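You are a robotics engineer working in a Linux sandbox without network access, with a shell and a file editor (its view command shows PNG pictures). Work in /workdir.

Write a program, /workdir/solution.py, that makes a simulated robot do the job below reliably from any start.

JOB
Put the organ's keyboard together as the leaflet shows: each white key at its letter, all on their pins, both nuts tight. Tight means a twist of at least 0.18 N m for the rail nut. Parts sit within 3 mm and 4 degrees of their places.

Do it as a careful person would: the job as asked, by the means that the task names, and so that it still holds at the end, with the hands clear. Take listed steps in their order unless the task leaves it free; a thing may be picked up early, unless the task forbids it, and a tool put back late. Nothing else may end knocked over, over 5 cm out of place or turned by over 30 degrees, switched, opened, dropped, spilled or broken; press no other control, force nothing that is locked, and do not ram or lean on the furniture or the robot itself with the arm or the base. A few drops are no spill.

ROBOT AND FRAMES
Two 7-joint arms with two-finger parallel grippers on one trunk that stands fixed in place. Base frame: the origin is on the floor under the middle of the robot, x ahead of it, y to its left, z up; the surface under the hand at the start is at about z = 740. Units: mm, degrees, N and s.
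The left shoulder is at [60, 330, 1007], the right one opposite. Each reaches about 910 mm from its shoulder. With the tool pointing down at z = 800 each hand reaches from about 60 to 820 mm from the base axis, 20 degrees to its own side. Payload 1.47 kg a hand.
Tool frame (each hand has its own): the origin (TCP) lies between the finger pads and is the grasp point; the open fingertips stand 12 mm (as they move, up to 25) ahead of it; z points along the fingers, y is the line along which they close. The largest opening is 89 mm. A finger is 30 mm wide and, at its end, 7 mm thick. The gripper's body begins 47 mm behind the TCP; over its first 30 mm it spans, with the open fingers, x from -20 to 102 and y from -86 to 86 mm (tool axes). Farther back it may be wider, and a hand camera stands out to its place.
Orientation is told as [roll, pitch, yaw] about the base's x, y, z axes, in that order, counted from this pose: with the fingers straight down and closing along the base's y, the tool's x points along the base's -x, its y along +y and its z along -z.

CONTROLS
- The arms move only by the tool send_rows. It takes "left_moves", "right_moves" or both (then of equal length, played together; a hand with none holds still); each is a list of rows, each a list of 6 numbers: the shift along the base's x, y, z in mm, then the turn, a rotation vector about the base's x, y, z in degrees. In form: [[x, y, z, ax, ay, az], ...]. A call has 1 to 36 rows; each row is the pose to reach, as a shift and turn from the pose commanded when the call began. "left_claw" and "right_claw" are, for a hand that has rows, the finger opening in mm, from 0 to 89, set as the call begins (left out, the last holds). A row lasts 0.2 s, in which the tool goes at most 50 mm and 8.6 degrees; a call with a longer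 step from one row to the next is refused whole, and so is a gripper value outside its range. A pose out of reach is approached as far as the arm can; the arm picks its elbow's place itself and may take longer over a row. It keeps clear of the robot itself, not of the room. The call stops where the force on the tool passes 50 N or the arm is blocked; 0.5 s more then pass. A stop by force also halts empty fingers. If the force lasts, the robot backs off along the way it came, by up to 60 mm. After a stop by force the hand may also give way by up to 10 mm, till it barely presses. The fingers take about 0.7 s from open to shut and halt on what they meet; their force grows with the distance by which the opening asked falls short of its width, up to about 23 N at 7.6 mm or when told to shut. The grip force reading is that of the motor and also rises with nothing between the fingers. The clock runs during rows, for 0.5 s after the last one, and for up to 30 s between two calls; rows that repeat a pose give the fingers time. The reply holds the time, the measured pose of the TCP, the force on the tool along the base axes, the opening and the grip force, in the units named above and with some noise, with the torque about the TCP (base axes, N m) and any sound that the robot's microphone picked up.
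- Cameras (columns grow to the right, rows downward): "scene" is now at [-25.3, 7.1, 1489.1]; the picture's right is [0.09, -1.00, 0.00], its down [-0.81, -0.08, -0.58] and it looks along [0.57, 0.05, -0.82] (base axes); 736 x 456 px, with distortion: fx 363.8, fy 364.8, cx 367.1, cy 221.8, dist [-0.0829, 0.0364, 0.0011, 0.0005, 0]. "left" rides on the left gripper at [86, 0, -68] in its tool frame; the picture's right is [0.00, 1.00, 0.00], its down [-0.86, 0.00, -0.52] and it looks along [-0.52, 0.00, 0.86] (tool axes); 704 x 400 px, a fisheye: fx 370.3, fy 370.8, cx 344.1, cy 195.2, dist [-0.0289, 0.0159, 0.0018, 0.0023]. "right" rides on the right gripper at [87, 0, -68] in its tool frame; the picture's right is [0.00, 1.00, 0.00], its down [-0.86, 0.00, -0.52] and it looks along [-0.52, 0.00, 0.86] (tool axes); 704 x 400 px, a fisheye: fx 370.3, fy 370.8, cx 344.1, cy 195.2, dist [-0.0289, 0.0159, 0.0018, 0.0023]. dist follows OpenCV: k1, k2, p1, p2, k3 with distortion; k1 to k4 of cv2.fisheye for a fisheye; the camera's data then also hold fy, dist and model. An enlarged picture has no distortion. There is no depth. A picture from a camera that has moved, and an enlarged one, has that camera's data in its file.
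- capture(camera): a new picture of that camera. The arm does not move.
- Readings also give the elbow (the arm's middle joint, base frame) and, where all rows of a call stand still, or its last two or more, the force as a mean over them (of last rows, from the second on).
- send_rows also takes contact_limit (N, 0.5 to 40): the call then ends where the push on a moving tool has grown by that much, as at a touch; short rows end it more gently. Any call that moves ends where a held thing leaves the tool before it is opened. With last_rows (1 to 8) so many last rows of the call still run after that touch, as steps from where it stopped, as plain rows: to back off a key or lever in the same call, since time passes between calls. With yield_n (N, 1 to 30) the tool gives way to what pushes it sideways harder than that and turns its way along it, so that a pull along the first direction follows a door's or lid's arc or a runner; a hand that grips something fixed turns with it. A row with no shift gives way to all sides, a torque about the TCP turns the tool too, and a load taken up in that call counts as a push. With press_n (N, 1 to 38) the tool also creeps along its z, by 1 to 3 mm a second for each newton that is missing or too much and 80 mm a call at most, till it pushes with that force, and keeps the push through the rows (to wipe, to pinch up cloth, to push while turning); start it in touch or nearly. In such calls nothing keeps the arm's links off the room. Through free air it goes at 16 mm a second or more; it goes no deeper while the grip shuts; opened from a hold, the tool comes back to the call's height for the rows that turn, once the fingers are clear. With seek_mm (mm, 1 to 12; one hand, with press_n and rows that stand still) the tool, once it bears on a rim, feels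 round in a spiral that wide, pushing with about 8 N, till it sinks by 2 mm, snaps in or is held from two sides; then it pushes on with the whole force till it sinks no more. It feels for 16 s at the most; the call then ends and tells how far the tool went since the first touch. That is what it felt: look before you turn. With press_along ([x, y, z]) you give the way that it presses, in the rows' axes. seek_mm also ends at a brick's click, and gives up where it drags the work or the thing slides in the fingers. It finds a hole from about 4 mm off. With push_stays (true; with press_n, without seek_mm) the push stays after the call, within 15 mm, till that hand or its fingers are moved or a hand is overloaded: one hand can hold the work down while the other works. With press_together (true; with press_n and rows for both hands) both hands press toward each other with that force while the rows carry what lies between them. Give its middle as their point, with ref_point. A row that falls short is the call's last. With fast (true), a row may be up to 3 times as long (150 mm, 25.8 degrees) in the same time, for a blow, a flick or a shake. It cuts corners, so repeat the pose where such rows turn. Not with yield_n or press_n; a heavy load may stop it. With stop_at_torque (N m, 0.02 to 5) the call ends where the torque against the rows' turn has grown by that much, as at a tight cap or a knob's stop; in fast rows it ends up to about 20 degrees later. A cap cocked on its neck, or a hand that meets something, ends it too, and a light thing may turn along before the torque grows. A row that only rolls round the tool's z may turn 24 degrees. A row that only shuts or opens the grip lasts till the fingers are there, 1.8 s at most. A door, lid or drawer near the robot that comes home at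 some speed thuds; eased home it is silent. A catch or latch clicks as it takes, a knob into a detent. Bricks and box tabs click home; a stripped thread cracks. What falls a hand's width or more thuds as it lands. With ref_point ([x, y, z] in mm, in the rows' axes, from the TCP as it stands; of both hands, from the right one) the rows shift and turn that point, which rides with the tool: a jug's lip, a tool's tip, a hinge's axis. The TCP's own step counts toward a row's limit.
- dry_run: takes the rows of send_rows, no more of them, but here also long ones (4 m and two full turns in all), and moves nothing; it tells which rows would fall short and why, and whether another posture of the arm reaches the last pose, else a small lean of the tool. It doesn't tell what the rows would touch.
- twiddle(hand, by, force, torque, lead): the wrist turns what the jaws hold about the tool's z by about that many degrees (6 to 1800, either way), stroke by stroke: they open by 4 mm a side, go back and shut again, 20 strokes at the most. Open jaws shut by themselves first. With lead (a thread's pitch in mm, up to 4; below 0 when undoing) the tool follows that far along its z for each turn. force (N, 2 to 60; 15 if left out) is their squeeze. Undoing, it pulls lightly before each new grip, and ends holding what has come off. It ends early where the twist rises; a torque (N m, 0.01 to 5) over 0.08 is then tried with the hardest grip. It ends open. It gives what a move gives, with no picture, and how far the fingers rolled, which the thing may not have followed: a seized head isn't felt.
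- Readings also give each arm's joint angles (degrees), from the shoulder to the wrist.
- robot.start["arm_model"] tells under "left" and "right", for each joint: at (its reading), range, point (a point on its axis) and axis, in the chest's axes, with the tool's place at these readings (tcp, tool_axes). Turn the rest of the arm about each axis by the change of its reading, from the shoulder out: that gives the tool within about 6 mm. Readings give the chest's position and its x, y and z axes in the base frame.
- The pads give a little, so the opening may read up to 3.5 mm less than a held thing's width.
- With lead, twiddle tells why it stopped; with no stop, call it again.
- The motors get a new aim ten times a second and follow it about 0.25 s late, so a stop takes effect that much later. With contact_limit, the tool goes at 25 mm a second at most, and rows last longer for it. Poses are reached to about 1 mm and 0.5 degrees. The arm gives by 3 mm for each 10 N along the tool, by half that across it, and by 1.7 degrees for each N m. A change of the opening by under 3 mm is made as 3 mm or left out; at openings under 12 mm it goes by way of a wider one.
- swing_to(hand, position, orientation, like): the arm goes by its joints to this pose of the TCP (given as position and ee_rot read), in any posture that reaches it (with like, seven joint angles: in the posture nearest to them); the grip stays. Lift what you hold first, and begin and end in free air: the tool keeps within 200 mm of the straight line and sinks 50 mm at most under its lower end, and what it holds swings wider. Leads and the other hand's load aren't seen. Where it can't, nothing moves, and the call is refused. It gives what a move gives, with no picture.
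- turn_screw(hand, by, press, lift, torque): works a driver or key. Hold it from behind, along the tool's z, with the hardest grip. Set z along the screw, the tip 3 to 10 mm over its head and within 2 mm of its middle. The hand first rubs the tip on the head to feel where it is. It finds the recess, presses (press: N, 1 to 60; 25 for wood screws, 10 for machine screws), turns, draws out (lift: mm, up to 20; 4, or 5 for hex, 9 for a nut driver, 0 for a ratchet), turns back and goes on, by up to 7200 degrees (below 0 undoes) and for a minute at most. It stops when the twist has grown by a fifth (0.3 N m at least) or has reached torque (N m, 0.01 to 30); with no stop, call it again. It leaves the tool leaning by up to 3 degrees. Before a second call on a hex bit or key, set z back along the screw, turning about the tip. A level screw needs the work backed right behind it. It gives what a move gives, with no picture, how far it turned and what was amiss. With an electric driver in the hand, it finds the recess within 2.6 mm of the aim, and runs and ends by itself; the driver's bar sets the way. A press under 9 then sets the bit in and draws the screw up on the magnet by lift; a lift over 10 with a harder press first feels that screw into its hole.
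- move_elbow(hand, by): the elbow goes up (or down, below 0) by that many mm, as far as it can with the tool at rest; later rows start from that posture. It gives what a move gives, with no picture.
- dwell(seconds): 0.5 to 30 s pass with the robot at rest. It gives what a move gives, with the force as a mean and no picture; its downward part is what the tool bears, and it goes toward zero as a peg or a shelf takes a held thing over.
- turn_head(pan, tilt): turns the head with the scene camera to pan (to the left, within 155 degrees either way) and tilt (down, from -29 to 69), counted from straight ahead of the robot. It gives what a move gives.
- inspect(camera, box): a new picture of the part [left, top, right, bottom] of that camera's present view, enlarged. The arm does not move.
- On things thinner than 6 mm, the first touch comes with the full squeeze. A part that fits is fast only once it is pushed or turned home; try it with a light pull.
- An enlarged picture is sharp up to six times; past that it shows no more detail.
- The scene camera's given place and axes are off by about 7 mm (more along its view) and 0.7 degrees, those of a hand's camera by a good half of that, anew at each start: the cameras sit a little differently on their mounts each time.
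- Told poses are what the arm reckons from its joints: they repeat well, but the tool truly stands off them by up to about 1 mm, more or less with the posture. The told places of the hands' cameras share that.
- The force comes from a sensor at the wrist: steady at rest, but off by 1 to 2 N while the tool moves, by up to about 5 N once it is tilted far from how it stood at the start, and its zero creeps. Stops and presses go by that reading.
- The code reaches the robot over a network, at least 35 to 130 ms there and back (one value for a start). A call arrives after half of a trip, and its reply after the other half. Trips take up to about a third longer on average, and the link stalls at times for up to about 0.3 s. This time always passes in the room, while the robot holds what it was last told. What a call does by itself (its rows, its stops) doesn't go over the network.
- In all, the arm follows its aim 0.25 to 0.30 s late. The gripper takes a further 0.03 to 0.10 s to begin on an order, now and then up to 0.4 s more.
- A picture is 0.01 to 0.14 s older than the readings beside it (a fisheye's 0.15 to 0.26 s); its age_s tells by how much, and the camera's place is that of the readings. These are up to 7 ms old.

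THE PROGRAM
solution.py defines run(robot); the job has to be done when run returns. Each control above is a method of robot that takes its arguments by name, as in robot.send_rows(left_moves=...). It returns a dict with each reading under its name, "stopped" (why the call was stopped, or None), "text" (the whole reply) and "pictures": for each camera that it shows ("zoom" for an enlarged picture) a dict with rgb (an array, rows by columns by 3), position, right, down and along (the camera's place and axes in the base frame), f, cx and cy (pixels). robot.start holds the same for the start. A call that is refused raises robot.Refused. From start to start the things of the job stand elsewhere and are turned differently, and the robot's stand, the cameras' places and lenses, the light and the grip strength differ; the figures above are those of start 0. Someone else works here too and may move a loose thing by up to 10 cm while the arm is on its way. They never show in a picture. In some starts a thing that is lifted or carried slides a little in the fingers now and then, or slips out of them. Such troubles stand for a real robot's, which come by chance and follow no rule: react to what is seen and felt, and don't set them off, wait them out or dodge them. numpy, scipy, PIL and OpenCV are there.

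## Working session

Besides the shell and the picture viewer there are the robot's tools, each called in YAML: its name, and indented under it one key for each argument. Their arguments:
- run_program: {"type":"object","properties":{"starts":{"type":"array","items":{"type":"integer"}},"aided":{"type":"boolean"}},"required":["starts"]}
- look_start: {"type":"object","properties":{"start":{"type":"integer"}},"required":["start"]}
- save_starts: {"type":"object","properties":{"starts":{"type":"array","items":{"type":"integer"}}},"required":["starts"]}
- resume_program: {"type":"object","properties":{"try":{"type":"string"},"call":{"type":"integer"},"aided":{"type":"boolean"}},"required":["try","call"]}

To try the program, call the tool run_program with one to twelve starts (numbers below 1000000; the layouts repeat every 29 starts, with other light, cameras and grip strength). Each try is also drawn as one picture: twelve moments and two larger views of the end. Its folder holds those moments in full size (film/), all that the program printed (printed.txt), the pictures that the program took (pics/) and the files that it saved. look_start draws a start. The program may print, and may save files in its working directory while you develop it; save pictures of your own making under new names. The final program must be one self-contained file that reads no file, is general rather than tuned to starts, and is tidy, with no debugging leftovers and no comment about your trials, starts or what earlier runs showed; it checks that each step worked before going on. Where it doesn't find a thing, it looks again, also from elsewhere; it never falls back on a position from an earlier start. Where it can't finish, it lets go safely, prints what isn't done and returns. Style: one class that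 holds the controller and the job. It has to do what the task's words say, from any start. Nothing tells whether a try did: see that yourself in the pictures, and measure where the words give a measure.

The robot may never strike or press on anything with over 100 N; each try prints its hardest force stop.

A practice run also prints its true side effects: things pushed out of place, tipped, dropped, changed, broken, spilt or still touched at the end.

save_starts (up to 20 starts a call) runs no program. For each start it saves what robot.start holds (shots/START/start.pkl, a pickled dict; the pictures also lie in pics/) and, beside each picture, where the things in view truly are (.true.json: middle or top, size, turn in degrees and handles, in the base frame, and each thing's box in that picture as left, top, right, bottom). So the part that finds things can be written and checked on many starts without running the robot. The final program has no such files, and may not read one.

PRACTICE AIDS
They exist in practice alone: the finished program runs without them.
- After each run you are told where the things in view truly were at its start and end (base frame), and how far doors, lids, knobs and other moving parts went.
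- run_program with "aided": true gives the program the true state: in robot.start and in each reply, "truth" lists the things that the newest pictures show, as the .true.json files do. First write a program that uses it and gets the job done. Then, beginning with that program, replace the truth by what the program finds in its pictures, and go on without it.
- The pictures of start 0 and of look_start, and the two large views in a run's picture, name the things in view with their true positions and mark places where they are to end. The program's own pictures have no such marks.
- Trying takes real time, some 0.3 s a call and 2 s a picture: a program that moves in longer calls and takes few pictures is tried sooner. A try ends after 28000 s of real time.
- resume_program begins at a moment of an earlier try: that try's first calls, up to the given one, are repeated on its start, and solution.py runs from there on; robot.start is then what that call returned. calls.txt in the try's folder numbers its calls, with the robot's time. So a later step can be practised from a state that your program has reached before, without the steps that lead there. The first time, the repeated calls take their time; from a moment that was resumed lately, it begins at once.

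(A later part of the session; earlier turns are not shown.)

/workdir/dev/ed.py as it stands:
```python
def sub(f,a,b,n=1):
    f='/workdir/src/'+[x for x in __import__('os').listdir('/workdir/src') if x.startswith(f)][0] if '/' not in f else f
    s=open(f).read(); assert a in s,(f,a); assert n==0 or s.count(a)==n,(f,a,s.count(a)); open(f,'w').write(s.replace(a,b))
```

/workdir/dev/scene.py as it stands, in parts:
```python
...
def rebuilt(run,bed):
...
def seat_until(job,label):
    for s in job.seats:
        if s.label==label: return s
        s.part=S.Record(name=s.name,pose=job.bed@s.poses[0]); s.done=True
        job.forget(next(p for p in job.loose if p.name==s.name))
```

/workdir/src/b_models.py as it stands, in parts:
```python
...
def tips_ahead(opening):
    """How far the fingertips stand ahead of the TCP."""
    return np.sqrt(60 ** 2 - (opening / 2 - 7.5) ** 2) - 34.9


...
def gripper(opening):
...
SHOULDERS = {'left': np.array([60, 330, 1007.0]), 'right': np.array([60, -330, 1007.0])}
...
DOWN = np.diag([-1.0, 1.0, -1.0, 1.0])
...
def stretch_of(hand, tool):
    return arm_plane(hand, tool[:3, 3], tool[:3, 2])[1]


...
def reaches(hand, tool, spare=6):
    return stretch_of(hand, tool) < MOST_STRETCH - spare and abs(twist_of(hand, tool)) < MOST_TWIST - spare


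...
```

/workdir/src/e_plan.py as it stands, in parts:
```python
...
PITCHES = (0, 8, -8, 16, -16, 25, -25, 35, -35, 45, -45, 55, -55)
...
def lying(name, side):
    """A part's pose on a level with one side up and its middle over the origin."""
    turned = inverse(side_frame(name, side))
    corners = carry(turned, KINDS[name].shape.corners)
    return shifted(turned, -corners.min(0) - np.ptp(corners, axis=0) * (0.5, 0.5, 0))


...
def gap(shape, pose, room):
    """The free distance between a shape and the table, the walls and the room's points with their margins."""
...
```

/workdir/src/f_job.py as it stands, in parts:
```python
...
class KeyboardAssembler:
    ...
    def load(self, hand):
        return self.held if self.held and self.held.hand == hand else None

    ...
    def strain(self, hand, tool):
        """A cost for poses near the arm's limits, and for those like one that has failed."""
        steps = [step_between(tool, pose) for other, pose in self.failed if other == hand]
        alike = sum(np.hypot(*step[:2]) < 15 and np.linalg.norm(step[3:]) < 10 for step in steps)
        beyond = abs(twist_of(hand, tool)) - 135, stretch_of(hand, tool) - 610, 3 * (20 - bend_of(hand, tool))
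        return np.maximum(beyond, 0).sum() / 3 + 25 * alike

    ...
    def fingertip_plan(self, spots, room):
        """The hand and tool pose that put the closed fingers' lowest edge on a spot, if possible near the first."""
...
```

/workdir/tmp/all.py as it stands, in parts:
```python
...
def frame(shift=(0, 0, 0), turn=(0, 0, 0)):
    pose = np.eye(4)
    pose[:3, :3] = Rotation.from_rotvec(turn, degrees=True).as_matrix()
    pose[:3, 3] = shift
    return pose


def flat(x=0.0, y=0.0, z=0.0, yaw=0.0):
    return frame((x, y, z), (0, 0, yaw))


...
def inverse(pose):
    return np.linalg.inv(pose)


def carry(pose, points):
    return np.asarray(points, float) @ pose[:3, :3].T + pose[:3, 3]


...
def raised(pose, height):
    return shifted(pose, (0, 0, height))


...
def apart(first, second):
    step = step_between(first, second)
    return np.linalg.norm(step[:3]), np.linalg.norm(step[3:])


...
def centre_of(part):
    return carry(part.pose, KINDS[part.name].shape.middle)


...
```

```bash
cd /workdir; sed -n 451,900p src/f_*
```

```text
    def ways(self, name, side):
        """The hands and grips that get a part with this side up to its seat, or else nearer to upright."""
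        if side:
            return turnings(name, side)
        seat = next(seat for seat in self.seats if seat.name == name and not seat.part)
        room, ways = self.room(self.loose), []
        for hand, grip in itertools.product(SHOULDERS, grips_for(name, 0)):
            options = []
            for pose, roll in itertools.product(seat.poses if abs(grip.pitch) <= 25 and grip.cost <= 38 else (),
                                                seat.rolls):
                pose = rolled(pose, roll, KINDS[name].shape.middle)
                height = self.release_height(seat, hand, grip.pose, grip.width, self.bed @ pose, room, 10)
                if height is not None:
                    cost = height + roll ** 2 + self.strain(hand, self.bed @ pose @ grip.pose)
                    options.append(Record(hand=hand, grip=grip, pose=pose, cost=cost))
            ways += sorted(options, key=lambda way: way.cost)[:1]
        return sorted(ways, key=lambda way: way.cost + way.grip.cost)

    def direct_plan(self, part, ways, room):
        """The cheapest way to take a part by one of the ways that get it on, or None."""
        best = None
        for way in ways:
            if best and way.cost + way.grip.cost >= best.cost:
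                break
            for spin in spins_for(part.name, way.grip.side):
                if plan := self.approach(way.hand, part, way.grip, room, spin):
                    plan.cost, plan.seat_pose = plan.cost + way.cost, way.pose
                    best = plan if best is None or plan.cost < best.cost else best
        return best

    def fetch_plan(self, part, side, room, others):
        """The cheapest way to take a part at all; a skew grip turns a bar on the table as the fingers close."""
        shape, best = KINDS[part.name].shape, None
        skews = () if part.name == 'nut' or lies_on_something(part) else (15, -15, 30, -30, 45, -45)
        turns = *spins_for(part.name, side, 10), *skews
        for grip, turn, hand in itertools.product(grips_for(part.name, side), turns, SHOULDERS):
            swept = np.linspace(0, turn, abs(turn) // 5 + 1)[1:] if skews else ()
            if best and grip.cost + 5 * len(swept) >= best.cost:
                continue
            plan, pivot = self.approach(hand, part, grip, room, turn), side_frame(part.name, side) @ flat(grip.hold)
            if plan and (best is None or plan.cost < best.cost) and all(
                    gap(shape, raised(part.pose @ pivot @ flat(yaw=yaw) @ inverse(pivot), 3), others) > 2
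                    for yaw in swept):
                best = plan
        return best

    def plan(self, parts, hands=tuple(SHOULDERS)):
        """The best way to take one of the parts, or None. The hands named are preferred."""
        room, ways = self.room(), functools.lru_cache(self.ways)
        choices = [(part, side) for part in parts for side in sides_up(part)]
        plans = []
        for (part, side), hand in itertools.product(choices, SHOULDERS):
            if plan := self.direct_plan(part, [way for way in ways(part.name, side) if way.hand == hand], room):
                plan.cost += 30 * (hand not in hands) + 30 * bool(side)
                plans.append(plan)
        if all(plan.cost > 110 for plan in plans):
            for part, side in choices:
                if plan := self.fetch_plan(part, side, room, self.room([part])):
                    plan.cost += 110
                    plans.append(plan)
        return min(plans, key=lambda plan: plan.cost, default=None)

    def resting_place(self, side):
        """A free place for the held part with this side up, if possible one from which it gets on; or None.

        The pose is as far above the table as the fingers need.
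        """
        held, room = self.held, self.room()
        fingers, tool = gripper(round(held.width + 12)), lying(held.name, side) @ held.grip
        drop = max(0, 1 - carry(tool, fingers.corners)[:, 2].min())
        if drop > 7:
            return None
        ways, options = self.ways(held.name, side), []
        for place in free_places(held.name, side, np.array([470, SHOULDERS[held.hand][1] / 3]), room):
            tool = raised(place, drop) @ held.grip
            if (reaches(held.hand, raised(tool, LOOK_HEIGHT)) and self.strain(held.hand, tool) == 0
                    and gap(fingers, raised(tool, 5), room) > 4):
                plan = self.direct_plan(Record(name=held.name, pose=place), ways, room)
                options.append((plan.cost - ways[0].cost - ways[0].grip.cost if plan else 999, raised(place, drop)))
                if options[-1][0] < 12 or len(options) > 60:
                    break
        return min(options, key=lambda option: option[0])[1] if options else None

    def fingertip_plan(self, spots, room):
        """The hand and tool pose that put the closed fingers' lowest edge on a spot, if possible near the first."""
        plans = []
        for spot, hand, yaw, pitch in itertools.product(spots, SHOULDERS, (0, 180), PITCHES):
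            tool = (spot @ flat(yaw=yaw) @ frame(turn=(0, pitch, 0)) @ DOWN
                    @ frame((15 * np.sign(pitch), 0, -tips_ahead(0))))
            if reaches(hand, tool) and reaches(hand, raised(tool, 35)):
                cost = abs(pitch) + sum(apart(self.aim[hand], tool)) / 10 + self.strain(hand, tool)
                plans.append(Record(hand=hand, tool=tool, cost=cost + 20 * np.sqrt(apart(spots[0], spot)[0])))
        for plan in sorted(plans, key=lambda each: each.cost):
            if gap(gripper(0), raised(plan.tool, 4), room) > 1.5:
                return plan
        raise Trouble('no fingertip can get there')

    def drag_plan(self, part):
        """A fingertip's pose on a part, and the shift that frees the part or at least takes it into the open."""
        shape, others = KINDS[part.name].shape, self.room([part])
        top, neighbours = top_side(shape, part.pose), KDTree(others.points[:, :2])
        points = carry(part.pose, shape.middle + shape.size * np.r_[np.zeros((1, 3)), np.eye(3), -np.eye(3)] / 4)
        spots = [flat(x, y, top[np.hypot(*(top[:, :2] - (x, y)).T) < 15, 2].max(), yaw)
                 for x, y in dict.fromkeys(map(tuple, points[:, :2].round())) for yaw in range(0, 180, 15)]
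        plan = self.fingertip_plan(spots, self.room())
        homeward = unit(((450, 0, 0) - centre_of(part)) * (1, 1, 0))

        def merit(shift):
            gaps = [min(gap(shape, shifted(part.pose, u * shift + (0, 0, 3)), others),
                        gap(gripper(0), shifted(plan.tool, u * shift), others)) for u in span(0.1, 1, 0.1)]
            moved = Record(name=part.name, pose=shifted(part.pose, shift))
            freed = min(gaps) > 0 and self.fetch_plan(moved, sides_up(part)[0], others, others) is not None
            openness = np.minimum(neighbours.query((top + shift)[:, :2])[0] / 60, 1).mean()
            detour = np.linalg.norm(shift) - shift @ homeward
            return np.minimum(gaps, 3).mean() + 3 * freed + 3 * openness - detour / 400

        shifts = [carry(flat(yaw=yaw), (length, 0, 0)) for length in (45, 100, 160) for yaw in range(0, 360, 15)]
        plan.shift = max((each for each in shifts if reaches(plan.hand, shifted(plan.tool, each), 2)),
                         key=merit, default=10 * homeward)
        return plan

    # ---- handling one part

    def grasp(self, hand, name, grip, tool):
        """Feels its way to a tool pose and closes the fingers on a part."""
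        opening = self.width(hand)
        if self.feel(hand, tool, 5) > 3:
            self.failed.append((hand, tool))
            raise Trouble(f'a finger landed on something by the {name} part')
        width = self.set_fingers(hand, 0)
        if abs(width - grip.width) > 2.2:
            self.failed.append((hand, tool))
            self.set_fingers(hand, opening)
            raise Trouble(f'the fingers closed to {width} mm, not on the {name} part')
        self.held = Record(name=name, hand=hand, grip=grip.pose, side=grip.side, width=width, measured=False)

    def pick_up(self, parts):
        """Takes one of the parts and lifts it clear; returns the plan it followed."""
        plan, looked = self.plan(parts), []
        while plan and plan.hand not in looked:
            looked.append(plan.hand)
            parts, name = [plan.part], plan.part.name
            self.travel(plan.hand, drawn_back(plan.tool, LOOK_HEIGHT), LOOK_OPENING)
            self.sight(plan.hand, plan.part)
            if plan.part.name != name:
                raise Trouble(f'the key taken for {name} is {plan.part.name}')
            plan = self.plan(parts, [plan.hand])
        if plan is None:
            try:
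                self.drag(parts[0])
            finally:
                self.lose(parts[0])
            raise Trouble(f'no hand could get round the {parts[0].name} part')
        self.travel(plan.hand, drawn_back(plan.tool, 40), plan.opening)
        self.forget(plan.part)
        try:
            self.grasp(plan.hand, plan.part.name, plan.grip, plan.tool)
        except Trouble:
            self.lose(plan.part)
            raise
        self.send(plan.hand, glide(plan.hand, self.aim[plan.hand], drawn_back(plan.tool, 42), 10))
        self.measure_held()
        return plan

    def drag(self, part):
        """Draws a part that the fingers cannot get round into the open, with a fingertip on its top."""
        plan = self.drag_plan(part)
        self.travel(plan.hand, raised(plan.tool, 30), 0)
        self.feel(plan.hand, raised(plan.tool, -6), 3)
        start = self.aim[plan.hand]
        way = glide(plan.hand, start, shifted(start, plan.shift), max(3, np.linalg.norm(plan.shift) / 35))
        self.send(plan.hand, way, press_n=5, press_along=[0, 0, -1])

    def hand_over(self, grip):
        """The other hand takes the held bar with a grip on its next side."""
        name, giver, taker = self.held.name, self.held.hand, OTHER[self.held.hand]
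        shape, room = KINDS[name].shape, self.room()
        turned = frame(turn=(-45 if taker == 'left' else 45, 0, 0)) @ flat(yaw=180) @ DOWN @ inverse(grip.pose)
        places = [shifted(turned, (x, y, TABLE + z) - carry(turned, shape.middle))
                  for z in (85, 110, 150) for x in (480, 440) for y in (0, 50, -50)]
        place = min(places, key=lambda each: sum(
            self.strain(hand, each @ pose) + 10 * max(0, 15 - gap(gripper(50), each @ pose, room))
            for hand, pose in ((giver, self.held.grip), (taker, grip.pose))) + 10 * max(0, 15 - gap(shape, each, room)))
        self.travel(giver, place @ self.held.grip)
        self.measure_held()
        if (grip := taking_over(giver, name, self.held.grip)) is None:
            return
        tool, back = self.held_pose() @ grip.pose, frame((0, 0, -75))
        self.travel(taker, tool @ back, grip.width + 14)
        try:
            self.straight(taker, tool @ frame((0, 0, -35)), stride=15)
            self.grasp(taker, name, grip, tool)
            self.set_fingers(giver, self.width(giver) + 14)
        finally:
            empty = giver if self.load(taker) else taker
            self.straight(empty, self.aim[empty] @ back, stride=15)
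        self.measure_held()

    def let_go(self, rise):
        """Opens the fingers a little and draws them up; returns the part as it was left."""
        hand, part = self.held.hand, self.unhold()
        self.set_fingers(hand, self.width(hand) + 4.5)
        self.send(hand, glide(hand, self.aim[hand], raised(self.aim[hand], rise), 12))
        return part

    def put_down(self):
        """Lays the held part on a free spot of the table, as nearly upright as the grip allows."""
        side, place = next(((side, place) for side in (0, 1, 3, 2) if (place := self.resting_place(side)) is not None),
                           (None, None))
        if place is None:
            raise Trouble(f'there is no room to put the {self.held.name} part down')
        held = self.held
        self.travel(held.hand, raised(place, 42) @ held.grip)
        if held.measured:
            self.measure_held()
            self.travel(held.hand, raised(place, 42) @ held.grip)
        left = self.feel(held.hand, raised(place, -1.5) @ held.grip, 2.5)
        if left > 7 and held.measured:
            footprint = carry(place, KINDS[held.name].shape.skin[:, :3])[:, :2]
            self.clutter = np.r_[self.clutter, ring(footprint, TABLE + left)]
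            raise Trouble(f'something lies where the {held.name} part was to be put down')
        part = self.let_go(45)
        if held.measured and side == held.side == 0:
            part.pose = flat(*part.pose[:2, 3], TABLE, yaw_of(part.pose))
            self.loose.append(part)
        else:
            self.lose(part)

    # ---- seating a part

    def line_up(self, seat, pose):
        """Holds the part above its seat; returns the organ's pose as seen from there, and the height to let go at."""
        held, hover = self.held, self.bed @ raised(pose, seat.entry + 14)
        for _ in range(3):
            self.travel(held.hand, hover @ held.grip)
            view = self.measure_held(carry(self.bed, BED.corners))
            height = self.release_height(seat, held.hand, held.grip, held.width, self.bed @ pose, self.room(), 0)
            if height is not None and abs(misplaced(held.name, self.held_pose(), hover)).max() < 4:
                return self.bed_in(view), height
            if height is None:
                break
        raise Trouble(f'the {held.name} part has slid too far in the fingers')

    def slide_on(self, place, entry, height):
        """Lets the held part down over its pins or studs; a first touch is only the rim of a hole."""
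        self.settle(raised(place, entry))
        target, left = raised(self.aim[self.held.hand], height - entry), np.inf
        for limit in (3, 6, 6, 6):
            before, left = left, self.feel(self.held.hand, target, limit)
            if left < 1.5 or left > before - 1:
                break

    def slot_in(self, place, height):
        """Works the strip into its slots: one end first, then along to that slot's back, then the other end."""
        hand, grip = self.held.hand, self.held.grip
        sign = -1 if grip[0, 3] > 0 else 1
        first_end = np.array([110 * sign, 0, 0])

        def pose(inward, across, up, tilt, swing):
            return nudged(place, np.array([-sign * inward, across, up, 0, sign * tilt, swing]), first_end)

        wiggle, low = np.sin(np.arange(25) * np.pi / 4), max(height, 15)
        poses = [pose(4, 1.3 * wave, up, 3, 0) for wave, up in zip(wiggle, np.linspace(25, low, 25))]
        poses += [pose(inward, 0, low, 3, 0) for inward in np.linspace(4, -1.2, 6)]
        poses += [pose(-1.2, 0, low, tilt, 0.34 * wave) for wave, tilt in zip(wiggle, np.linspace(3, 0, 25))]
        self.settle(raised(poses[0], 3))
        self.send(hand, [each @ grip for each in poses + [pose(0, 0, height, 0, 0)] * 2], contact_limit=20)

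    def put_on(self, seat, pose):
        """Lets the held part down on its seat, and lets go once it is seen to be well on its way."""
        hand, name = self.held.hand, self.held.name
        for nudge in ((0, 0), (-1, 0.6), (1, -0.6), (-1, -0.6), (1, 0.6)):
            bed, height = self.line_up(seat, pose)
            if name == 'strip':
                self.slot_in(bed @ pose @ flat(*nudge), height)
            else:
                self.slide_on(bed @ pose @ seat.bias @ flat(*nudge), seat.entry, height)
            self.measure_held()
            if misplaced(name, self.held_pose(), bed @ pose)[:, 2].max() < seat.engaged:
                seat.part = Record(name=name, pose=self.bed @ flat(*pose[:3, 3], yaw_of(pose)))
                self.let_go(45)
                return
            self.straight(hand, raised(self.aim[hand], 25), stride=8)
        raise Trouble(f'the {seat.label} does not slide down')

    def height_at(self, spot):
        """Feels with a fingertip how far above a spot the surface is; a part that hangs is helped down gently."""
        plan = self.fingertip_plan([spot], self.room())
        self.travel(plan.hand, raised(plan.tool, 30), 0)
        for limit in (3, 7):
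            self.feel(plan.hand, raised(plan.tool, -6), limit)
            if (height := self.tool(plan.hand)[2, 3] - plan.tool[2, 3]) < 2.5:
                break
        self.straight(plan.hand, raised(plan.tool, 30), stride=15)
        return height

    def check_seated(self, seat):
        if any(abs(self.height_at(self.bed @ probe)) > 2.8 for probe in seat.probes):
            self.lose(seat.part)
            raise Trouble(f'the {seat.label} does not sit right')

    # ---- the nuts

    def stroke_plan(self, nut):
        """The hand, grip and sweep for turning a nut in strokes; the tool leans if the stud is far off."""
        room, best = self.room([nut]), None
        for sweep, grip, spin, hand in itertools.product((120, 90, 60), grips_for('nut', 0), spins_for('nut', 0),
                                                         SHOULDERS):
            cost, start = grip.cost + (120 - sweep) / 3, flat(yaw=spin) @ grip.pose
            if best and cost >= best.cost or abs(grip.pitch) > 25:
                continue
            tools = [nut.pose @ flat(z=rise, yaw=-turn) @ start for turn in span(0, sweep, 15) for rise in (0, -7)]
            twists = [twist_of(hand, tool) for tool in tools]
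            cost += max(self.strain(hand, tool) for tool in tools) + abs(np.mean(twists)) / 50
            if (np.ptp(twists) < 180 and (best is None or cost < best.cost) and reaches(hand, raised(tools[0], 40))
                    and all(reaches(hand, tool) and gap(gripper(NUT_OPENING), tool, room) > 0.5 for tool in tools)):
                best = Record(hand=hand, grip=start, width=grip.width, sweep=sweep, cost=cost)
        if best is None:
            raise Trouble('no hand can turn the nut')
        return best

    def stroke(self, plan, place, sink):
        """Turns a nut by one stroke and goes back open; returns the angle at which it resisted, or None."""
        hand = plan.hand
        turn = [raised(place, -sink * u) @ flat(yaw=-plan.sweep * u) @ plan.grip for u in span(0, 1, 6 / plan.sweep)]
        stopped = self.send(hand, turn[1:], stop_at_torque=self.TIGHT)
        turned = np.clip(-yaw_of(self.tool(hand) @ inverse(place @ plan.grip)), 1, plan.sweep)
        self.set_fingers(hand, NUT_OPENING)
        self.move(hand, [raised(place, -sink) @ flat(yaw=-angle) @ plan.grip for angle in span(0, turned, 8)[-2::-1]])
        return turned if stopped and 'torque' in stopped else None

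    def tighten(self, nut):
        """Runs a nut down in strokes until it resists, twice running, with more than the twist wanted."""
        plan = self.stroke_plan(nut)
        hand, resisted = plan.hand, None
        self.travel(hand, raised(nut.pose @ plan.grip, 40), NUT_OPENING)
        place = self.bed_in(self.close_up(hand, carry(self.bed, BED.corners))) @ inverse(self.bed) @ nut.pose
        thread = THREAD_TOP - RAIL_TOP
        if self.feel(hand, place @ plan.grip, 5) > 3:
            self.failed.append((hand, place @ plan.grip))
            raise Trouble('a finger landed on something by the nut')
        for _ in range(12 * 360 // plan.sweep):
            if abs(self.set_fingers(hand, 0) - plan.width) > 3:
                break
            sink = min(plan.sweep / 360, thread)
            before, resisted = resisted, self.stroke(plan, place, sink)
            place, thread = raised(place, -sink), thread - sink
            if before and resisted and resisted < 50:
                nut.pose = place
                self.rise(hand, 130)
                return
        self.set_fingers(hand, NUT_OPENING)
        self.lose(nut)
        raise Trouble('the nut does not get tight')

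    # ---- the job

    def recover(self):
        """Backs off from whatever went wrong, lays down what is held, and finds what is lost."""
        if self.held or self.lost:
            for hand in SHOULDERS:
                self.rise(hand, 115)
        if self.held:
            self.put_down()
        for hand in {hand for hand, _ in self.failed}:
            self.park(hand)
        self.account_for_parts()

    def bring_part(self, seat):
        """Gets a part onto a seat, or a step nearer to it. Parts that lie on others or on the organ go first."""
        parts = [part for part in self.loose if part.name == seat.name]
        leeway = 2.5, 2.5, 7 if seat.name == 'nut' else 2.5
        for part, pose in itertools.product(parts, seat.poses):
            if (abs(misplaced(seat.name, part.pose, self.bed @ pose)) < leeway).all():
                self.forget(part)
                seat.part = Record(name=seat.name, pose=self.bed @ pose)
                return
        parts = [part for part in self.loose if lies_on_something(part)] or parts
        if not parts:
            raise Trouble(f'no {seat.name} part is in sight')
        plan = self.pick_up(parts)
        if plan.seat_pose is not None and plan.part.name == seat.name:
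            self.put_on(seat, plan.seat_pose)
            return
        held = self.held
        if held.side and held.name != 'nut' and (grip := taking_over(held.hand, held.name, held.grip)):
            self.hand_over(grip)
        self.put_down()

    def complete(self, seat):
        self.failed = []
        if not self.missing() or seat.name in self.missing():
            self.leads = self.look_around()
        for _ in range(self.ATTEMPTS):
            try:
                self.recover()
                if not seat.part:
                    self.bring_part(seat)
                if seat.part:
                    self.tighten(seat.part) if seat.name == 'nut' else self.check_seated(seat)
                    seat.done = True
                    return
            except self.setbacks as trouble:
                print(f'{seat.label}: {trouble}')
        raise Trouble(f'the {seat.label} could not be fitted')

    def withdraw(self):
        """Sets down whatever is still held, right where it is, and takes the hands away."""
        if self.held:
            hand = self.held.hand
            with contextlib.suppress(*self.setbacks):
                self.feel(hand, raised(self.aim[hand], TABLE + 10 - self.aim[hand][2, 3]), 2.5)
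        if self.held:
            self.let_go(45)
        for hand in SHOULDERS:
            with contextlib.suppress(*self.setbacks):
                self.park(hand)

    def run(self):
        try:
            self.get_bearings()
            for seat in self.seats:
                if not seat.done:
                    self.complete(seat)
        except self.setbacks as trouble:
            print(f'Giving up: {trouble}. Not done: {", ".join(seat.label for seat in self.seats if not seat.done)}.')
        with contextlib.suppress(*self.setbacks):
            self.withdraw()


def run(robot):
    KeyboardAssembler(robot).run()
```

```bash
cd /workdir; cat dev/scene.py dev/ed.py dev/build.py dev/tail.py; cat dev/mock.py
```

```text
"rebuilds a job's picture of the room from a final-build run's survey pictures"
from mock import *
import json,os
def pic(run,f):
    d=json.load(open(f[:-4]+'.json')); d['rgb']=cv2.imread(f)[...,::-1]; return d
def rebuilt(run,bed):
    cache=f'/workdir/tmp/scene_{run}.pkl'
    if not os.path.exists(cache):
        fs=sorted(glob.glob(f'/workdir/runs/{run}/pics/*_zoom.png'))[:7]
        view=S.stitch([S.make_view(pic(run,f),[]) for f in fs],1100)
        seen=S.find_bed(view); B=S.flat(*bed,S.TABLE); view.pose=B@S.inverse(seen)@view.pose
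        job=Job(Bot()); job.bed=B; job.table,job.leaflet=S.find_table(view),S.find_leaflet(view,B)
        job.loose,job.clutter=S.find_parts(view,job.missing(),job.things(),job.table)
        pickle.dump({k:getattr(job,k) for k in ('table','bed','leaflet','clutter','loose')},open(cache,'wb'))
    job=Job(Bot()); job.__dict__.update(pickle.load(open(cache,'rb')))
    for p in job.loose: p.pose=S.flat(*p.pose[:2,3],S.TABLE,S.yaw_of(p.pose))
    return job
def seat_until(job,label):
    for s in job.seats:
        if s.label==label: return s
        s.part=S.Record(name=s.name,pose=job.bed@s.poses[0]); s.done=True
        job.forget(next(p for p in job.loose if p.name==s.name))
def sub(f,a,b,n=1):
    f='/workdir/src/'+[x for x in __import__('os').listdir('/workdir/src') if x.startswith(f)][0] if '/' not in f else f
    s=open(f).read(); assert a in s,(f,a); assert n==0 or s.count(a)==n,(f,a,s.count(a)); open(f,'w').write(s.replace(a,b))
"build.py final | dev [RUN CALL] [extra.py]"
import sys,glob,base64,zlib
src=''.join(open(f).read() for f in sorted(glob.glob('/workdir/src/*.py')))
if sys.argv[1]=='dev':
    a=[x for x in sys.argv[2:] if not x.endswith('.py')]
    src+=open('/workdir/dev/tail.py').read()
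    if a: src+=f"RESUME={base64.b64encode(zlib.compress(open(f'/workdir/runs/{a[0]}/state_{int(a[1]):04d}.pkl','rb').read()))!r}\nRESUME_CALL={int(a[1])}\n"
    else: src+='RESUME=None\n'
    for x in sys.argv[2:]:
        if x.endswith('.py'): src+=open(x).read()
open('/workdir/solution.py','w').write(src); compile(src,'solution.py','exec')


# ======== development harness ========
import pickle, time, base64, zlib, traceback
np.set_printoptions(precision=1, suppress=True, linewidth=200)
DEV = Record(calls=0, t0=time.time(), job=None, fits=[])
_fit = fit
def fit(views, shape, pose, blockers, *a, **k):
    r = _fit(views, shape, pose, blockers, *a, **k)
    if len(views) <= 2 and getattr(views[0], 'tag', None): DEV.fits.append((views[-1], shape, Record(**vars(r)), blockers))
    return r
def _name(shape):
    return 'bed' if shape is BED else next((n for n, k in KINDS.items() if k.shape is shape), '?')
def _flush():
    if not DEV.fits: return
    view = DEV.fits[0][0]; best = {}
    for v, s, r, b in DEV.fits:
        k = tuple((carry(r.pose, s.middle)[:2] // 30).tolist())
        if k not in best or r.support > best[k][1].support: best[k] = (s, r, b)
    print('   fit', view.tag, ' '.join(f'{_name(s)}:{r.support:.2f}' for v, s, r, b in DEV.fits))
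    im = np.ascontiguousarray((255 * (view.rgb / 255) ** .75).astype(np.uint8)[..., ::-1])
    for k, (s, r, b) in best.items():
        for u in project(view, carry(r.pose, visible_edges(view, s, r.pose, b)[0])): cv2.circle(im, (int(u[0] + .5), int(u[1] + .5)), 1, (255, 255, 0) if s is BED else (0, 255, 0), -1)
    cv2.imwrite(f'fit_{view.tag}.jpg', im, [cv2.IMWRITE_JPEG_QUALITY, 88]); DEV.fits = []
class Spy:
    def __init__(s, robot): s.r = robot; s.start = robot.start; s.Refused = robot.Refused
    def __getattr__(s, name):
        def call(**k):
            _flush(); DEV.calls += 1
            r = getattr(s.r, name)(**k)
            if r.get('stopped') and 'as much as was asked' not in r['stopped'] and 'torque' not in r['stopped']: print('   STOP', DEV.calls, r['t'], r['stopped'][:90], r['left_position'], r['right_position'])
            if name in ('move_elbow', 'swing_to'): print('   ', name, DEV.calls, k['hand'], _j(DEV.job, k['hand']), '->', np.round(r[k['hand'] + '_joint angles']).astype(int).tolist())
            for line in r.get('text', '').split('\n'):
                if any(w in line for w in ('thud', 'crack', 'click', 'hear')): print('   HEARD', DEV.calls, line[:120])
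            return r
        return call
def _wrap(name, show):
    old = getattr(KeyboardAssembler, name)
    def new(self, *a, **k):
        DEV.before = self.held and self.held.grip
        r = old(self, *a, **k)
        text = show(self, r, *a, **k)
        if text is not None: print(f'[{DEV.calls} t={self.reading["t"]:.0f} real={time.time() - DEV.t0:.0f}] {name}: {text}')
        return r
    setattr(KeyboardAssembler, name, new)
def _light(self):
    s = {k: v for k, v in self.__dict__.items() if k not in ('robot', 'leads', 'setbacks')}
    s['reading'] = {k: v for k, v in s['reading'].items() if k not in ('pictures', 'truth', 'arm_model')}
    s['lenses'] = {c: {k: v for k, v in p.items() if k != 'rgb'} for c, p in s['lenses'].items()}
    return s
def _small(view): return dict(jpg=cv2.imencode('.png', view.rgb.astype(np.uint8))[1], f=view.f, centre=view.centre, pose=view.pose, hands=[(2 * s.solids[0][:, 1].min(), p) for s, p in view.hands])
def _tag(self, view, hand, points):
    view.tag = f'{DEV.calls:04d}'; pickle.dump(dict(state=_light(self), hand=hand, views=[_small(view)]), open(f'view_{view.tag}.pkl', 'wb'))
def _keep(kind):
    def keep(self, views, *a):
        DEV.views = views = views if isinstance(views, list) else [views]
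        pickle.dump(dict(state=_light(self), args=a, views=[_small(v) for v in views]), open(f'{kind}_{DEV.calls:04d}.pkl', 'wb'))
    return keep
def _j(self, h): return np.round(self.reading[h + '_joint angles']).astype(int).tolist()
def _p(p): return f'{p.name}{centre_of(p).round().astype(int).tolist()}' + ('' if stands_on_table(p.pose) else f'up{p.pose[2, :3]}') + f'{getattr(p, "support", 0):.2f}'
def _scanned(self, r, centre):
    ims = []
    for view in DEV.views[:2]:
        im = np.ascontiguousarray((255 * (view.rgb / 255) ** .65).astype(np.uint8)[..., ::-1])
        for p in self.loose:
            s = KINDS[p.name].shape
            for u in project(view, carry(p.pose, visible_edges(view, s, p.pose, self.things([p]))[0])): im[int(u[1] + .5), int(u[0] + .5)] = (0, 255, 0)
        ims.append(im[60:620])
    cv2.imwrite(f'scan_{DEV.calls:04d}.jpg', np.hstack(ims), [cv2.IMWRITE_JPEG_QUALITY, 92])
    new = [p for p in self.loose if not hasattr(p, 'old')]
    for p in new: p.old = 1
    return f'SCAN {centre[:2].round()} found ' + ' '.join(_p(p) for p in new if hasattr(p, 'support')) + f' missing {self.missing()}'
def _bearings(s, r):
    for p in s.loose: p.old = 1
    return ' '.join(_p(p) for p in s.loose) + f' clutter {len(s.clutter)} missing {s.missing()}'
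_wrap('close_up', _tag); _wrap('look_down_on', _keep('scan')); _wrap('overview', _keep('survey')); _wrap('scan', _scanned); _wrap('get_bearings', _bearings)
_wrap('calibrate', lambda s, r, h: f'{h} bed {r} mount {s.mount[h][:3, 3]} {turn_of(s.mount[h])}')
_wrap('pick_up', lambda s, p, *a: f'{p.part.name} {p.hand} side {p.grip.side} hold {p.grip.hold} pitch {p.grip.pitch} open {p.opening} twist {twist_of(p.hand, p.tool):.0f} direct {p.seat_pose is not None} dw {s.held.width - p.grip.width:.1f} {_j(s, p.hand)}')
_wrap('measure_held', lambda s, r, *a: f'{step_between(inverse(DEV.before), inverse(s.held.grip))}')
_wrap('settle', lambda s, r, place: f'{misplaced(s.held.name, s.held_pose(), place).ravel()}')
_wrap('feel', lambda s, r, h, t, l: f'left {r:.1f} F {s.reading[h + "_force"]} stop {bool(s.reading["stopped"])}' if s.held or s.reading['stopped'] else None)
_wrap('bed_in', lambda s, r, *a: f'{step_between(s.bed, r)}')
_wrap('height_at', lambda s, r, *a: f'{r:.1f}')
_wrap('stroke', lambda s, r, p, *a: None if r is None else f'RESIST {r:.0f} of {p.sweep}')
_wrap('hand_over', lambda s, r, g: f'HANDED to {s.held.hand} side {s.held.side} hold {g.hold} {_j(s, "left")} {_j(s, "right")}')
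_wrap('put_down', lambda s, r: f'PUT {_p(s.loose[-1]) if not s.lost else s.lost[-1]}')
_wrap('drag', lambda s, r, p: f'DRAG {_p(p)}')
_wrap('let_go', lambda s, r, *a: next((f'{misplaced(r.name, r.pose, x.part.pose).ravel()}' for x in s.seats if x.part and not x.done), None))
_old_recover = KeyboardAssembler.recover
def _recover(self):
    pickle.dump(_light(self), open(f'state_{DEV.calls:04d}.pkl', 'wb')); print(f'--- {next(s for s in self.seats if not s.done).label} (call {DEV.calls})')
    return _old_recover(self)
KeyboardAssembler.recover = _recover
def run(robot):
    import builtins; log = open('log.txt', 'w', buffering=1); global print
    print = lambda *a: builtins.print(*a, file=log)
    spy = Spy(robot)
    if RESUME is None: job = KeyboardAssembler(spy)
    else:
        job = KeyboardAssembler.__new__(KeyboardAssembler); job.__dict__.update(pickle.loads(zlib.decompress(base64.b64decode(RESUME)))); job.robot = spy; job.setbacks = Trouble, robot.Refused, ValueError, IndexError, cv2.error
        DEV.calls = RESUME_CALL; job.get_bearings = lambda: None; job.leads = job.look_around()
        globals()['_light'] = (lambda f: lambda s: {k: v for k, v in f(s).items() if k != 'get_bearings'})(_light)
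    DEV.job = job
    try: (EXTRA or type(job).run)(job)
    except Exception: print(traceback.format_exc(limit=-4)); builtins.print(traceback.format_exc(limit=-1))
    finally: _flush(); print('END', DEV.calls, f'real={time.time() - DEV.t0:.0f}')
EXTRA = None
"kinematic mock: mock.py MODE RUN..."
from viz import *
import random,traceback,re
from scipy.spatial.transform import Rotation as R
class Bot:
    class Refused(Exception): pass
    def __init__(s):
        s.T={h:S.resting(h) for h in S.SHOULDERS}; s.w={h:89 for h in S.SHOULDERS}; s.start=dict(s.read(),pictures={}); s.n=0; s.grab=None; s.strokes=0
    def read(s,stopped=None):
        r={'stopped':stopped,'t':0}
        for h,T in s.T.items(): r.update({f'{h}_position':T[:3,3].tolist(),f'{h}_ee_rot':R.from_matrix((T@S.DOWN)[:3,:3]).as_euler('xyz',degrees=True).tolist(),f'{h}_gripper_width':s.w[h],f'{h}_joint angles':[0]*7})
        return r
    def send_rows(s,**k):
        h='left' if 'left_moves' in k else 'right'; rows=np.array(k[h+'_moves']); s.n+=1; assert np.isfinite(rows).all() and 0<len(rows)<=36
        P=[S.frame(r[:3])@S.frame(s.T[h][:3,3],r[3:])@S.frame(-s.T[h][:3,3])@s.T[h] for r in rows]
        for a,b in zip([s.T[h]]+P,P):
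            d,g=S.apart(a,b); assert d<50 and g<8.6,(d,g)
        s.T[h]=P[-1]
        if h+'_claw' in k: s.w[h]=k[h+'_claw'] or s.grab or 0; assert 0<=s.w[h]<=89
        if 'stop_at_torque' in k:
            s.strokes+=1
            if s.strokes%5>=3: s.T[h]=P[2]; return s.read('torque')
        return s.read()
    def swing_to(s,hand,position,orientation,like): s.T[hand]=S.frame(position,R.from_euler('xyz',orientation,degrees=True).as_rotvec(degrees=True))@S.DOWN; return s.read()
class Job(S.KeyboardAssembler):
    def get_bearings(s): pass
    def sight(s,h,p): pass
    def close_up(s,*a): pass
    def bed_in(s,v): return s.bed
    def measure_held(s,*a): s.held.measured=True
    def look_around(s): yield from ()
    def lose(s,p): s.gone=S.Record(name=p.name,pose=S.plainest(p.name,p.pose)); super().lose(p)
    def scan(s,c):
        s.robot.grab=None; s.picture=lambda *a:None; s.look_down_on(np.r_[c[:2],S.TABLE]); p=s.gone; p.pose=S.plainest(p.name,S.raised(p.pose,S.TABLE-S.carry(p.pose,S.KINDS[p.name].shape.corners)[:,2].min())); s.loose.append(p); s.log.append('scan')
    def grasp(s,h,n,g,t):
        s.robot.grab=g.width; super().grasp(h,n,g,t); s.robot.grab=None
        s.log.append(f'{h[0]}'+(f's{g.side}' if g.side else '')+(f'p{g.pitch}' if g.pitch else '')+(f'h{g.hold}' if g.hold!=S.KINDS[n].holds[0] else ''))
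    def height_at(s,spot): super().height_at(spot); return 0
    def tighten(s,n): s.robot.grab=24.5; super().tighten(n); s.robot.grab=None
    def drag(s,p): s.log.append('DRAG'); super().drag(p); s.gone.pose=S.shifted(s.gone.pose,(s.aim[s.last][:3,3]-S.centre_of(p))*(1,1,0))
    def travel(s,h,*a): s.last=h; super().travel(h,*a)
    def complete(s,seat):
        s.log=[]; t=time.time()
        try: super().complete(seat)
        finally: print(f'{seat.name}:'+','.join(s.log)+(f'({time.time()-t:.0f}s)' if time.time()-t>12 else ''),end=' ',flush=True)
def make(run):
    st=pickle.load(open(sorted(glob.glob(f'/workdir/runs/{run}/state_*.pkl'))[0],'rb'))
    job=Job(Bot()); job.__dict__.update({k:st[k] for k in ('table','bed','leaflet','clutter','loose')})
    for p in job.loose: p.pose=S.flat(*p.pose[:2,3],S.TABLE,S.yaw_of(p.pose))
    return job
if __name__=='__main__':
  for run in sys.argv[2:]:
    job=make(run); print('\n==',run,job.missing()); rng=random.Random(run)
    if sys.argv[1]=='tumble':
        for p in job.loose:
            if rng.random()<.5 or p.name=='nut':
                side=rng.choice((1,3,1,3,2)); p.pose=S.plainest(p.name,S.flat(*S.centre_of(p)[:2],S.TABLE,S.yaw_of(p.pose))@S.lying(p.name,side))
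    try: job.run()
    except Exception: print(traceback.format_exc(limit=-3))
```

```bash
cd /workdir/dev; cat > r9.py <<'EOF'
from scene import *
j=rebuilt('036_start20',(740,100)); seat_until(j,'right nut')
p=pickle.load(open('../tmp/nut20.pkl','rb')); p.pose=S.flat(*S.centre_of(p)[:2],S.TABLE)@S.lying('nut',2); j.loose=[p]
np.set_printoptions(precision=1,suppress=True,linewidth=200)
print(j.leaflet, S.carry(S.inverse(j.leaflet),S.centre_of(p)), S.centre_of(p), j.table)
room=j.room()
c=S.centre_of(p)
for off in (0,6):
  for yaw in range(0,360,30):
    row=[]
    for pitch in S.PITCHES:
        spot=S.flat(c[0],c[1]-off,756,yaw)
        tool=spot@S.frame(turn=(0,pitch,0))@S.DOWN@S.frame((15*np.sign(pitch),0,-S.tips_ahead(0)))
        h='right'
        ok=S.reaches(h,tool) and S.reaches(h,S.raised(tool,35))
        row.append(f"{S.gap(S.gripper(0),S.raised(tool,4),room):5.1f}{'*' if ok else ' '}")
    print(off,yaw,' '.join(row))
print(S.stretch_of('right',S.flat(c[0],c[1],770)@S.DOWN))
EOF
python3 r9.py; ls ../runs/036_start20 ../runs/036_start20/film
```

```text
[[  1.    0.1  -0.  812.8]
 [ -0.1   1.   -0.   13.7]
 [ -0.    0.    1.  743.5]
 [  0.    0.    0.    1. ]] [  31.7 -224.2    5.2] [ 828.7 -212.2  748. ] (array([ 198., -537.]), array([981., 744.]))
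0 0  -4.0   -4.0   -4.0   -4.0   -4.0   -4.0   -4.0  -42.6   -4.0  -82.0   -4.0  -113.7  -15.1*
0 30  -4.0   -4.0   -4.0   -4.0   -4.0   -4.0   -4.0* -38.8   -4.0* -72.9   -4.0* -100.4  -15.1*
0 60  -4.0   -4.0   -4.0   -4.0   -4.0   -4.0   -4.0   -4.0   -4.0*  -4.0   -4.0* -14.0  -15.1*
0 90  -4.0   -4.0   -4.0   -4.0   -4.0   -4.0   -4.0   -4.0   -4.0   -4.0   -4.0   -4.0  -15.1 
0 120  -4.0   -4.0   -4.0   -4.0   -4.0   -4.0   -4.0   -4.0   -4.0   -4.0   -4.0   -4.0  -15.1 
0 150  -4.0   -4.0   -4.0   -4.0   -4.0   -4.0*  -4.0   -4.0* -38.8   -4.0* -72.9   -4.0* -100.4 
0 180  -4.0   -4.0   -4.0   -4.0   -4.0   -4.0*  -4.0   -4.0* -42.6   -4.0* -82.0   -3.2* -113.7 
0 210  -4.0   -4.0   -4.0   -4.0   -4.0   -4.0*  -4.0   -4.0* -38.8   -4.0* -72.9   -4.0* -100.4 
0 240  -4.0   -4.0   -4.0   -4.0   -4.0   -4.0   -4.0   -4.0*  -4.0   -4.0*  -4.0   -4.0* -15.1 
0 270  -4.0   -4.0   -4.0   -4.0   -4.0   -4.0   -4.0   -4.0   -4.0   -4.0   -4.0   -3.5  -15.1 
0 300  -4.0   -4.0   -4.0   -4.0   -4.0   -4.0   -4.0   -4.0   -4.0   -4.0   -4.0  -14.0  -15.1 
0 330  -4.0   -4.0   -4.0   -4.0   -4.0   -4.0   -4.0* -38.8   -4.0* -72.9   -4.0* -100.4  -15.1*
6 0  -4.0   -4.0   -4.0   -4.0   -4.0   -4.0   -4.0  -42.6   -4.0  -82.0   -4.0  -113.7  -15.1*
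6 30  -4.0   -4.0   -4.0   -4.0   -4.0   -4.0   -4.0* -38.8   -3.0* -72.9   -1.5* -100.4  -15.1*
6 60  -4.0   -4.0   -4.0   -4.0   -4.0   -4.0   -4.0   -4.0   -4.0*  -4.0   -3.4* -14.0  -15.1*
6 90  -4.0   -4.0   -4.0   -4.0   -4.0   -4.0   -4.0   -4.0   -4.0   -4.0   -3.3   -4.0  -15.1 
6 120  -4.0   -4.0   -4.0   -4.0   -4.0   -4.0   -4.0   -4.0   -4.0   -4.0   -3.0   -4.0  -15.1 
6 150  -4.0   -4.0   -4.0   -4.0   -4.0   -4.0*  -4.0   -4.0* -38.8   -4.0* -72.9   -4.0* -100.4 
6 180  -4.0   -4.0   -4.0   -4.0   -4.0   -4.0*  -4.0   -4.0* -42.6   -4.0* -82.0    0.2* -113.7 
6 210  -4.0   -4.0   -4.0   -4.0   -4.0   -4.0*  -4.0   -4.0* -38.8   -1.5* -72.9    0.6* -100.4 
6 240  -4.0   -4.0   -4.0   -4.0   -4.0   -4.0   -4.0   -4.0*  -4.0   -3.4*  -4.0    0.3* -15.1 
6 270  -4.0   -4.0   -4.0   -4.0   -4.0   -4.0   -4.0   -4.0   -4.0   -3.3   -4.0    0.3  -15.1 
6 300  -4.0   -4.0   -4.0   -4.0   -4.0   -4.0   -4.0   -4.0   -4.0   -3.0   -4.0  -14.0  -15.1 
6 330  -4.0   -4.0   -4.0   -4.0   -4.0   -4.0   -4.0* -38.8   -4.0* -72.9   -4.0* -100.4  -15.1*
701.7347931698129
../runs/036_start20:
calls.txt
film
film.png
pics
printed.txt
solution.py

../runs/036_start20/film:
00_0s.png
01_48s.png
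02_112s.png
03_192s.png
04_266s.png
05_417s.png
06_576s.png
07_837s.png
08_985s.png
09_1217s.png
10_1452s.png
11_1782s.png
```

```bash
cd /workdir/dev; cat > e1.py <<'EOF'
from ed import sub
sub('f_','''        for spot, hand, yaw, pitch in itertools.product(spots, SHOULDERS, (0, 180), PITCHES):
            tool = (spot @ flat(yaw=yaw) @ frame(turn=(0, pitch, 0)) @ DOWN
                    @ frame((15 * np.sign(pitch), 0, -tips_ahead(0))))
            if reaches(hand, tool) and reaches(hand, raised(tool, 35)):
                cost = abs(pitch) + sum(apart(self.aim[hand], tool)) / 10 + self.strain(hand, tool)
''','''        for spot, hand, pitch, spin in itertools.product(spots, SHOULDERS, PITCHES, spins):
            edge = (7.5 if spin % 180 else 15) * np.sign(pitch)
            tool = spot @ frame(turn=(0, pitch, 0)) @ DOWN @ flat(edge, 0, -tips_ahead(0), spin)
            if reaches(hand, tool) and reaches(hand, raised(tool, 35)):
                cost = abs(pitch) + sum(apart(self.aim[hand], tool)) / 10 + self.strain(hand, tool)
''')
sub('f_','def fingertip_plan(self, spots, room):','def fingertip_plan(self, spots, spins, room):')
sub('f_','self.fingertip_plan(spots, self.room())','self.fingertip_plan(spots, (0, 90, 180, 270), self.room())')
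sub('f_','self.fingertip_plan([spot], self.room())','self.fingertip_plan([spot], (0, 180), self.room())')
EOF
python3 e1.py; cd ..; python3 dev/build.py final; cd dev; cat viz.py | head -20; timeout 550 python3 r8.py
```

```text
import sys,pickle,glob,time; sys.path[:0]=['/workdir','/workdir/dev']
import numpy as np, cv2
from mont import mont
np.set_printoptions(precision=2,suppress=True,linewidth=200)
def source(*parts):
    import types
    m=types.ModuleType('S'); exec(compile(''.join(open(f).read() for f in sorted(glob.glob('/workdir/src/*.py'))),'/workdir/tmp/all.py','exec'),m.__dict__)
    open('/workdir/tmp/all.py','w').write(''.join(open(f).read() for f in sorted(glob.glob('/workdir/src/*.py'))))
    return m
S=source()
def bgr(view,gamma=.75): return np.ascontiguousarray((255*(np.clip(view.rgb,0,255)/255)**gamma).astype(np.uint8)[...,::-1])
def draw(im,view,shape,pose,blockers=(),col=(0,255,0),k=1,r=1):
    P,_=S.visible_edges(view,shape,pose,list(blockers))
    for u in S.project(view,S.carry(pose,P)): cv2.circle(im,tuple(np.rint((u+.5)*k-.5).astype(int).tolist()),r,col,-1) if r else im.__setitem__((int(u[1]*k+.5),int(u[0]*k+.5)),col)
def survey(run):
    import cam
    d=pickle.load(open(f'/workdir/runs/{run}/survey.pkl','rb')); w=d['wide']
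    f=w['f']*.93; U,V=np.meshgrid(np.arange(736),np.arange(454))
    uv=cam.proj_c(w,np.stack([(U-367.5)/f,(V-226.5)/f,np.ones_like(U)],-1)).astype(np.float32)
    whole=dict(w,rgb=cv2.remap(w['rgb'],uv[...,0],uv[...,1],cv2.INTER_CUBIC),f=f,cx=367.5,cy=226.5)
None 0.32014942169189453
right [ 822.94 -228.49  778.72] [ 0.35  0.61 -0.71] [ 0.87 -0.5   0.  ] 172.65062851768266 [-86.6 -50.    0. ] 2.349013566970825
left 105 8 22 [-0.07  0.    1.  ] 627
left 105 -8 22 [-0.07  0.    1.  ] 627
left -105 8 22 [-0.07  0.    1.  ] 627
left -105 -8 22 [-0.07  0.    1.  ] 627
left 25 25 24 [-0.07  0.    1.  ] 628
1.273343563079834
left 0 0 13 [0. 0. 1.] 629
left 0 0 13 [0. 0. 1.] 629
C:lp8h-140 D:l E:l F:rp-16h-140 G:lh-92 A:rp16 B:lh-92 wide C:lp8 black:l black:lh-72 black:lh-88 black:rp16h-98 black:rp-16h-72 strip:l rail:lp35,lp8h105 nut:rp8,lp8 nut:rp35,rp25 
```

```bash
cd /workdir; python3 dev/build.py dev; cat dev/brief.py
```

```text
import sys,re,glob
for run in [r for a in sys.argv[1:] for r in sorted(glob.glob(f'/workdir/runs/{a}*'))]:
    print('=====',run[14:]); last=shown=prev=None; H=[]; R=[]; tries={}
    for l in open(f'{run}/log.txt'):
        l=l.rstrip(); s=re.sub(r' t=\d+ real=\d+','',l)
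        if l.startswith('---'): seat=l; continue
        if 'pick_up:' in l: last=re.sub(r'pick_up: |\[[-\d, ]+\]$','',s); continue
        if 'height_at' in l: H.append(float(l.split()[-1])); continue
        if 'RESIST' in l: R.append(l.split()[-3]); continue
        if 'settle:' in l: tries[last]=tries.get(last,0)+1; continue
        if 'get_bearings' in l:
            if not l.endswith('[]'): print(l[l.index('clutter'):])
            continue
        if l.startswith('[') and not any(w in l for w in ('SCAN','HANDED','PUT','DRAG')) or l.startswith('   fit') or 'move_elbow' in l or 'swing_to' in l or 'left the tool' in l or 'HEARD' in l: continue
        if l==prev: continue
        prev=l
        if last!=shown and not l.startswith('END'): print('  ',last); shown=last
        print(re.sub(r'scan: |put_down: |hand_over: | \[[-\d, ]+\] \[[-\d, ]+\]$| missing \[\]','',s)[:170])
    print('touch',min(H,default=0),max(H,default=0),'resist',*R,'pecks',[(k.split(' side')[0],v) for k,v in tries.items() if v>1])
```

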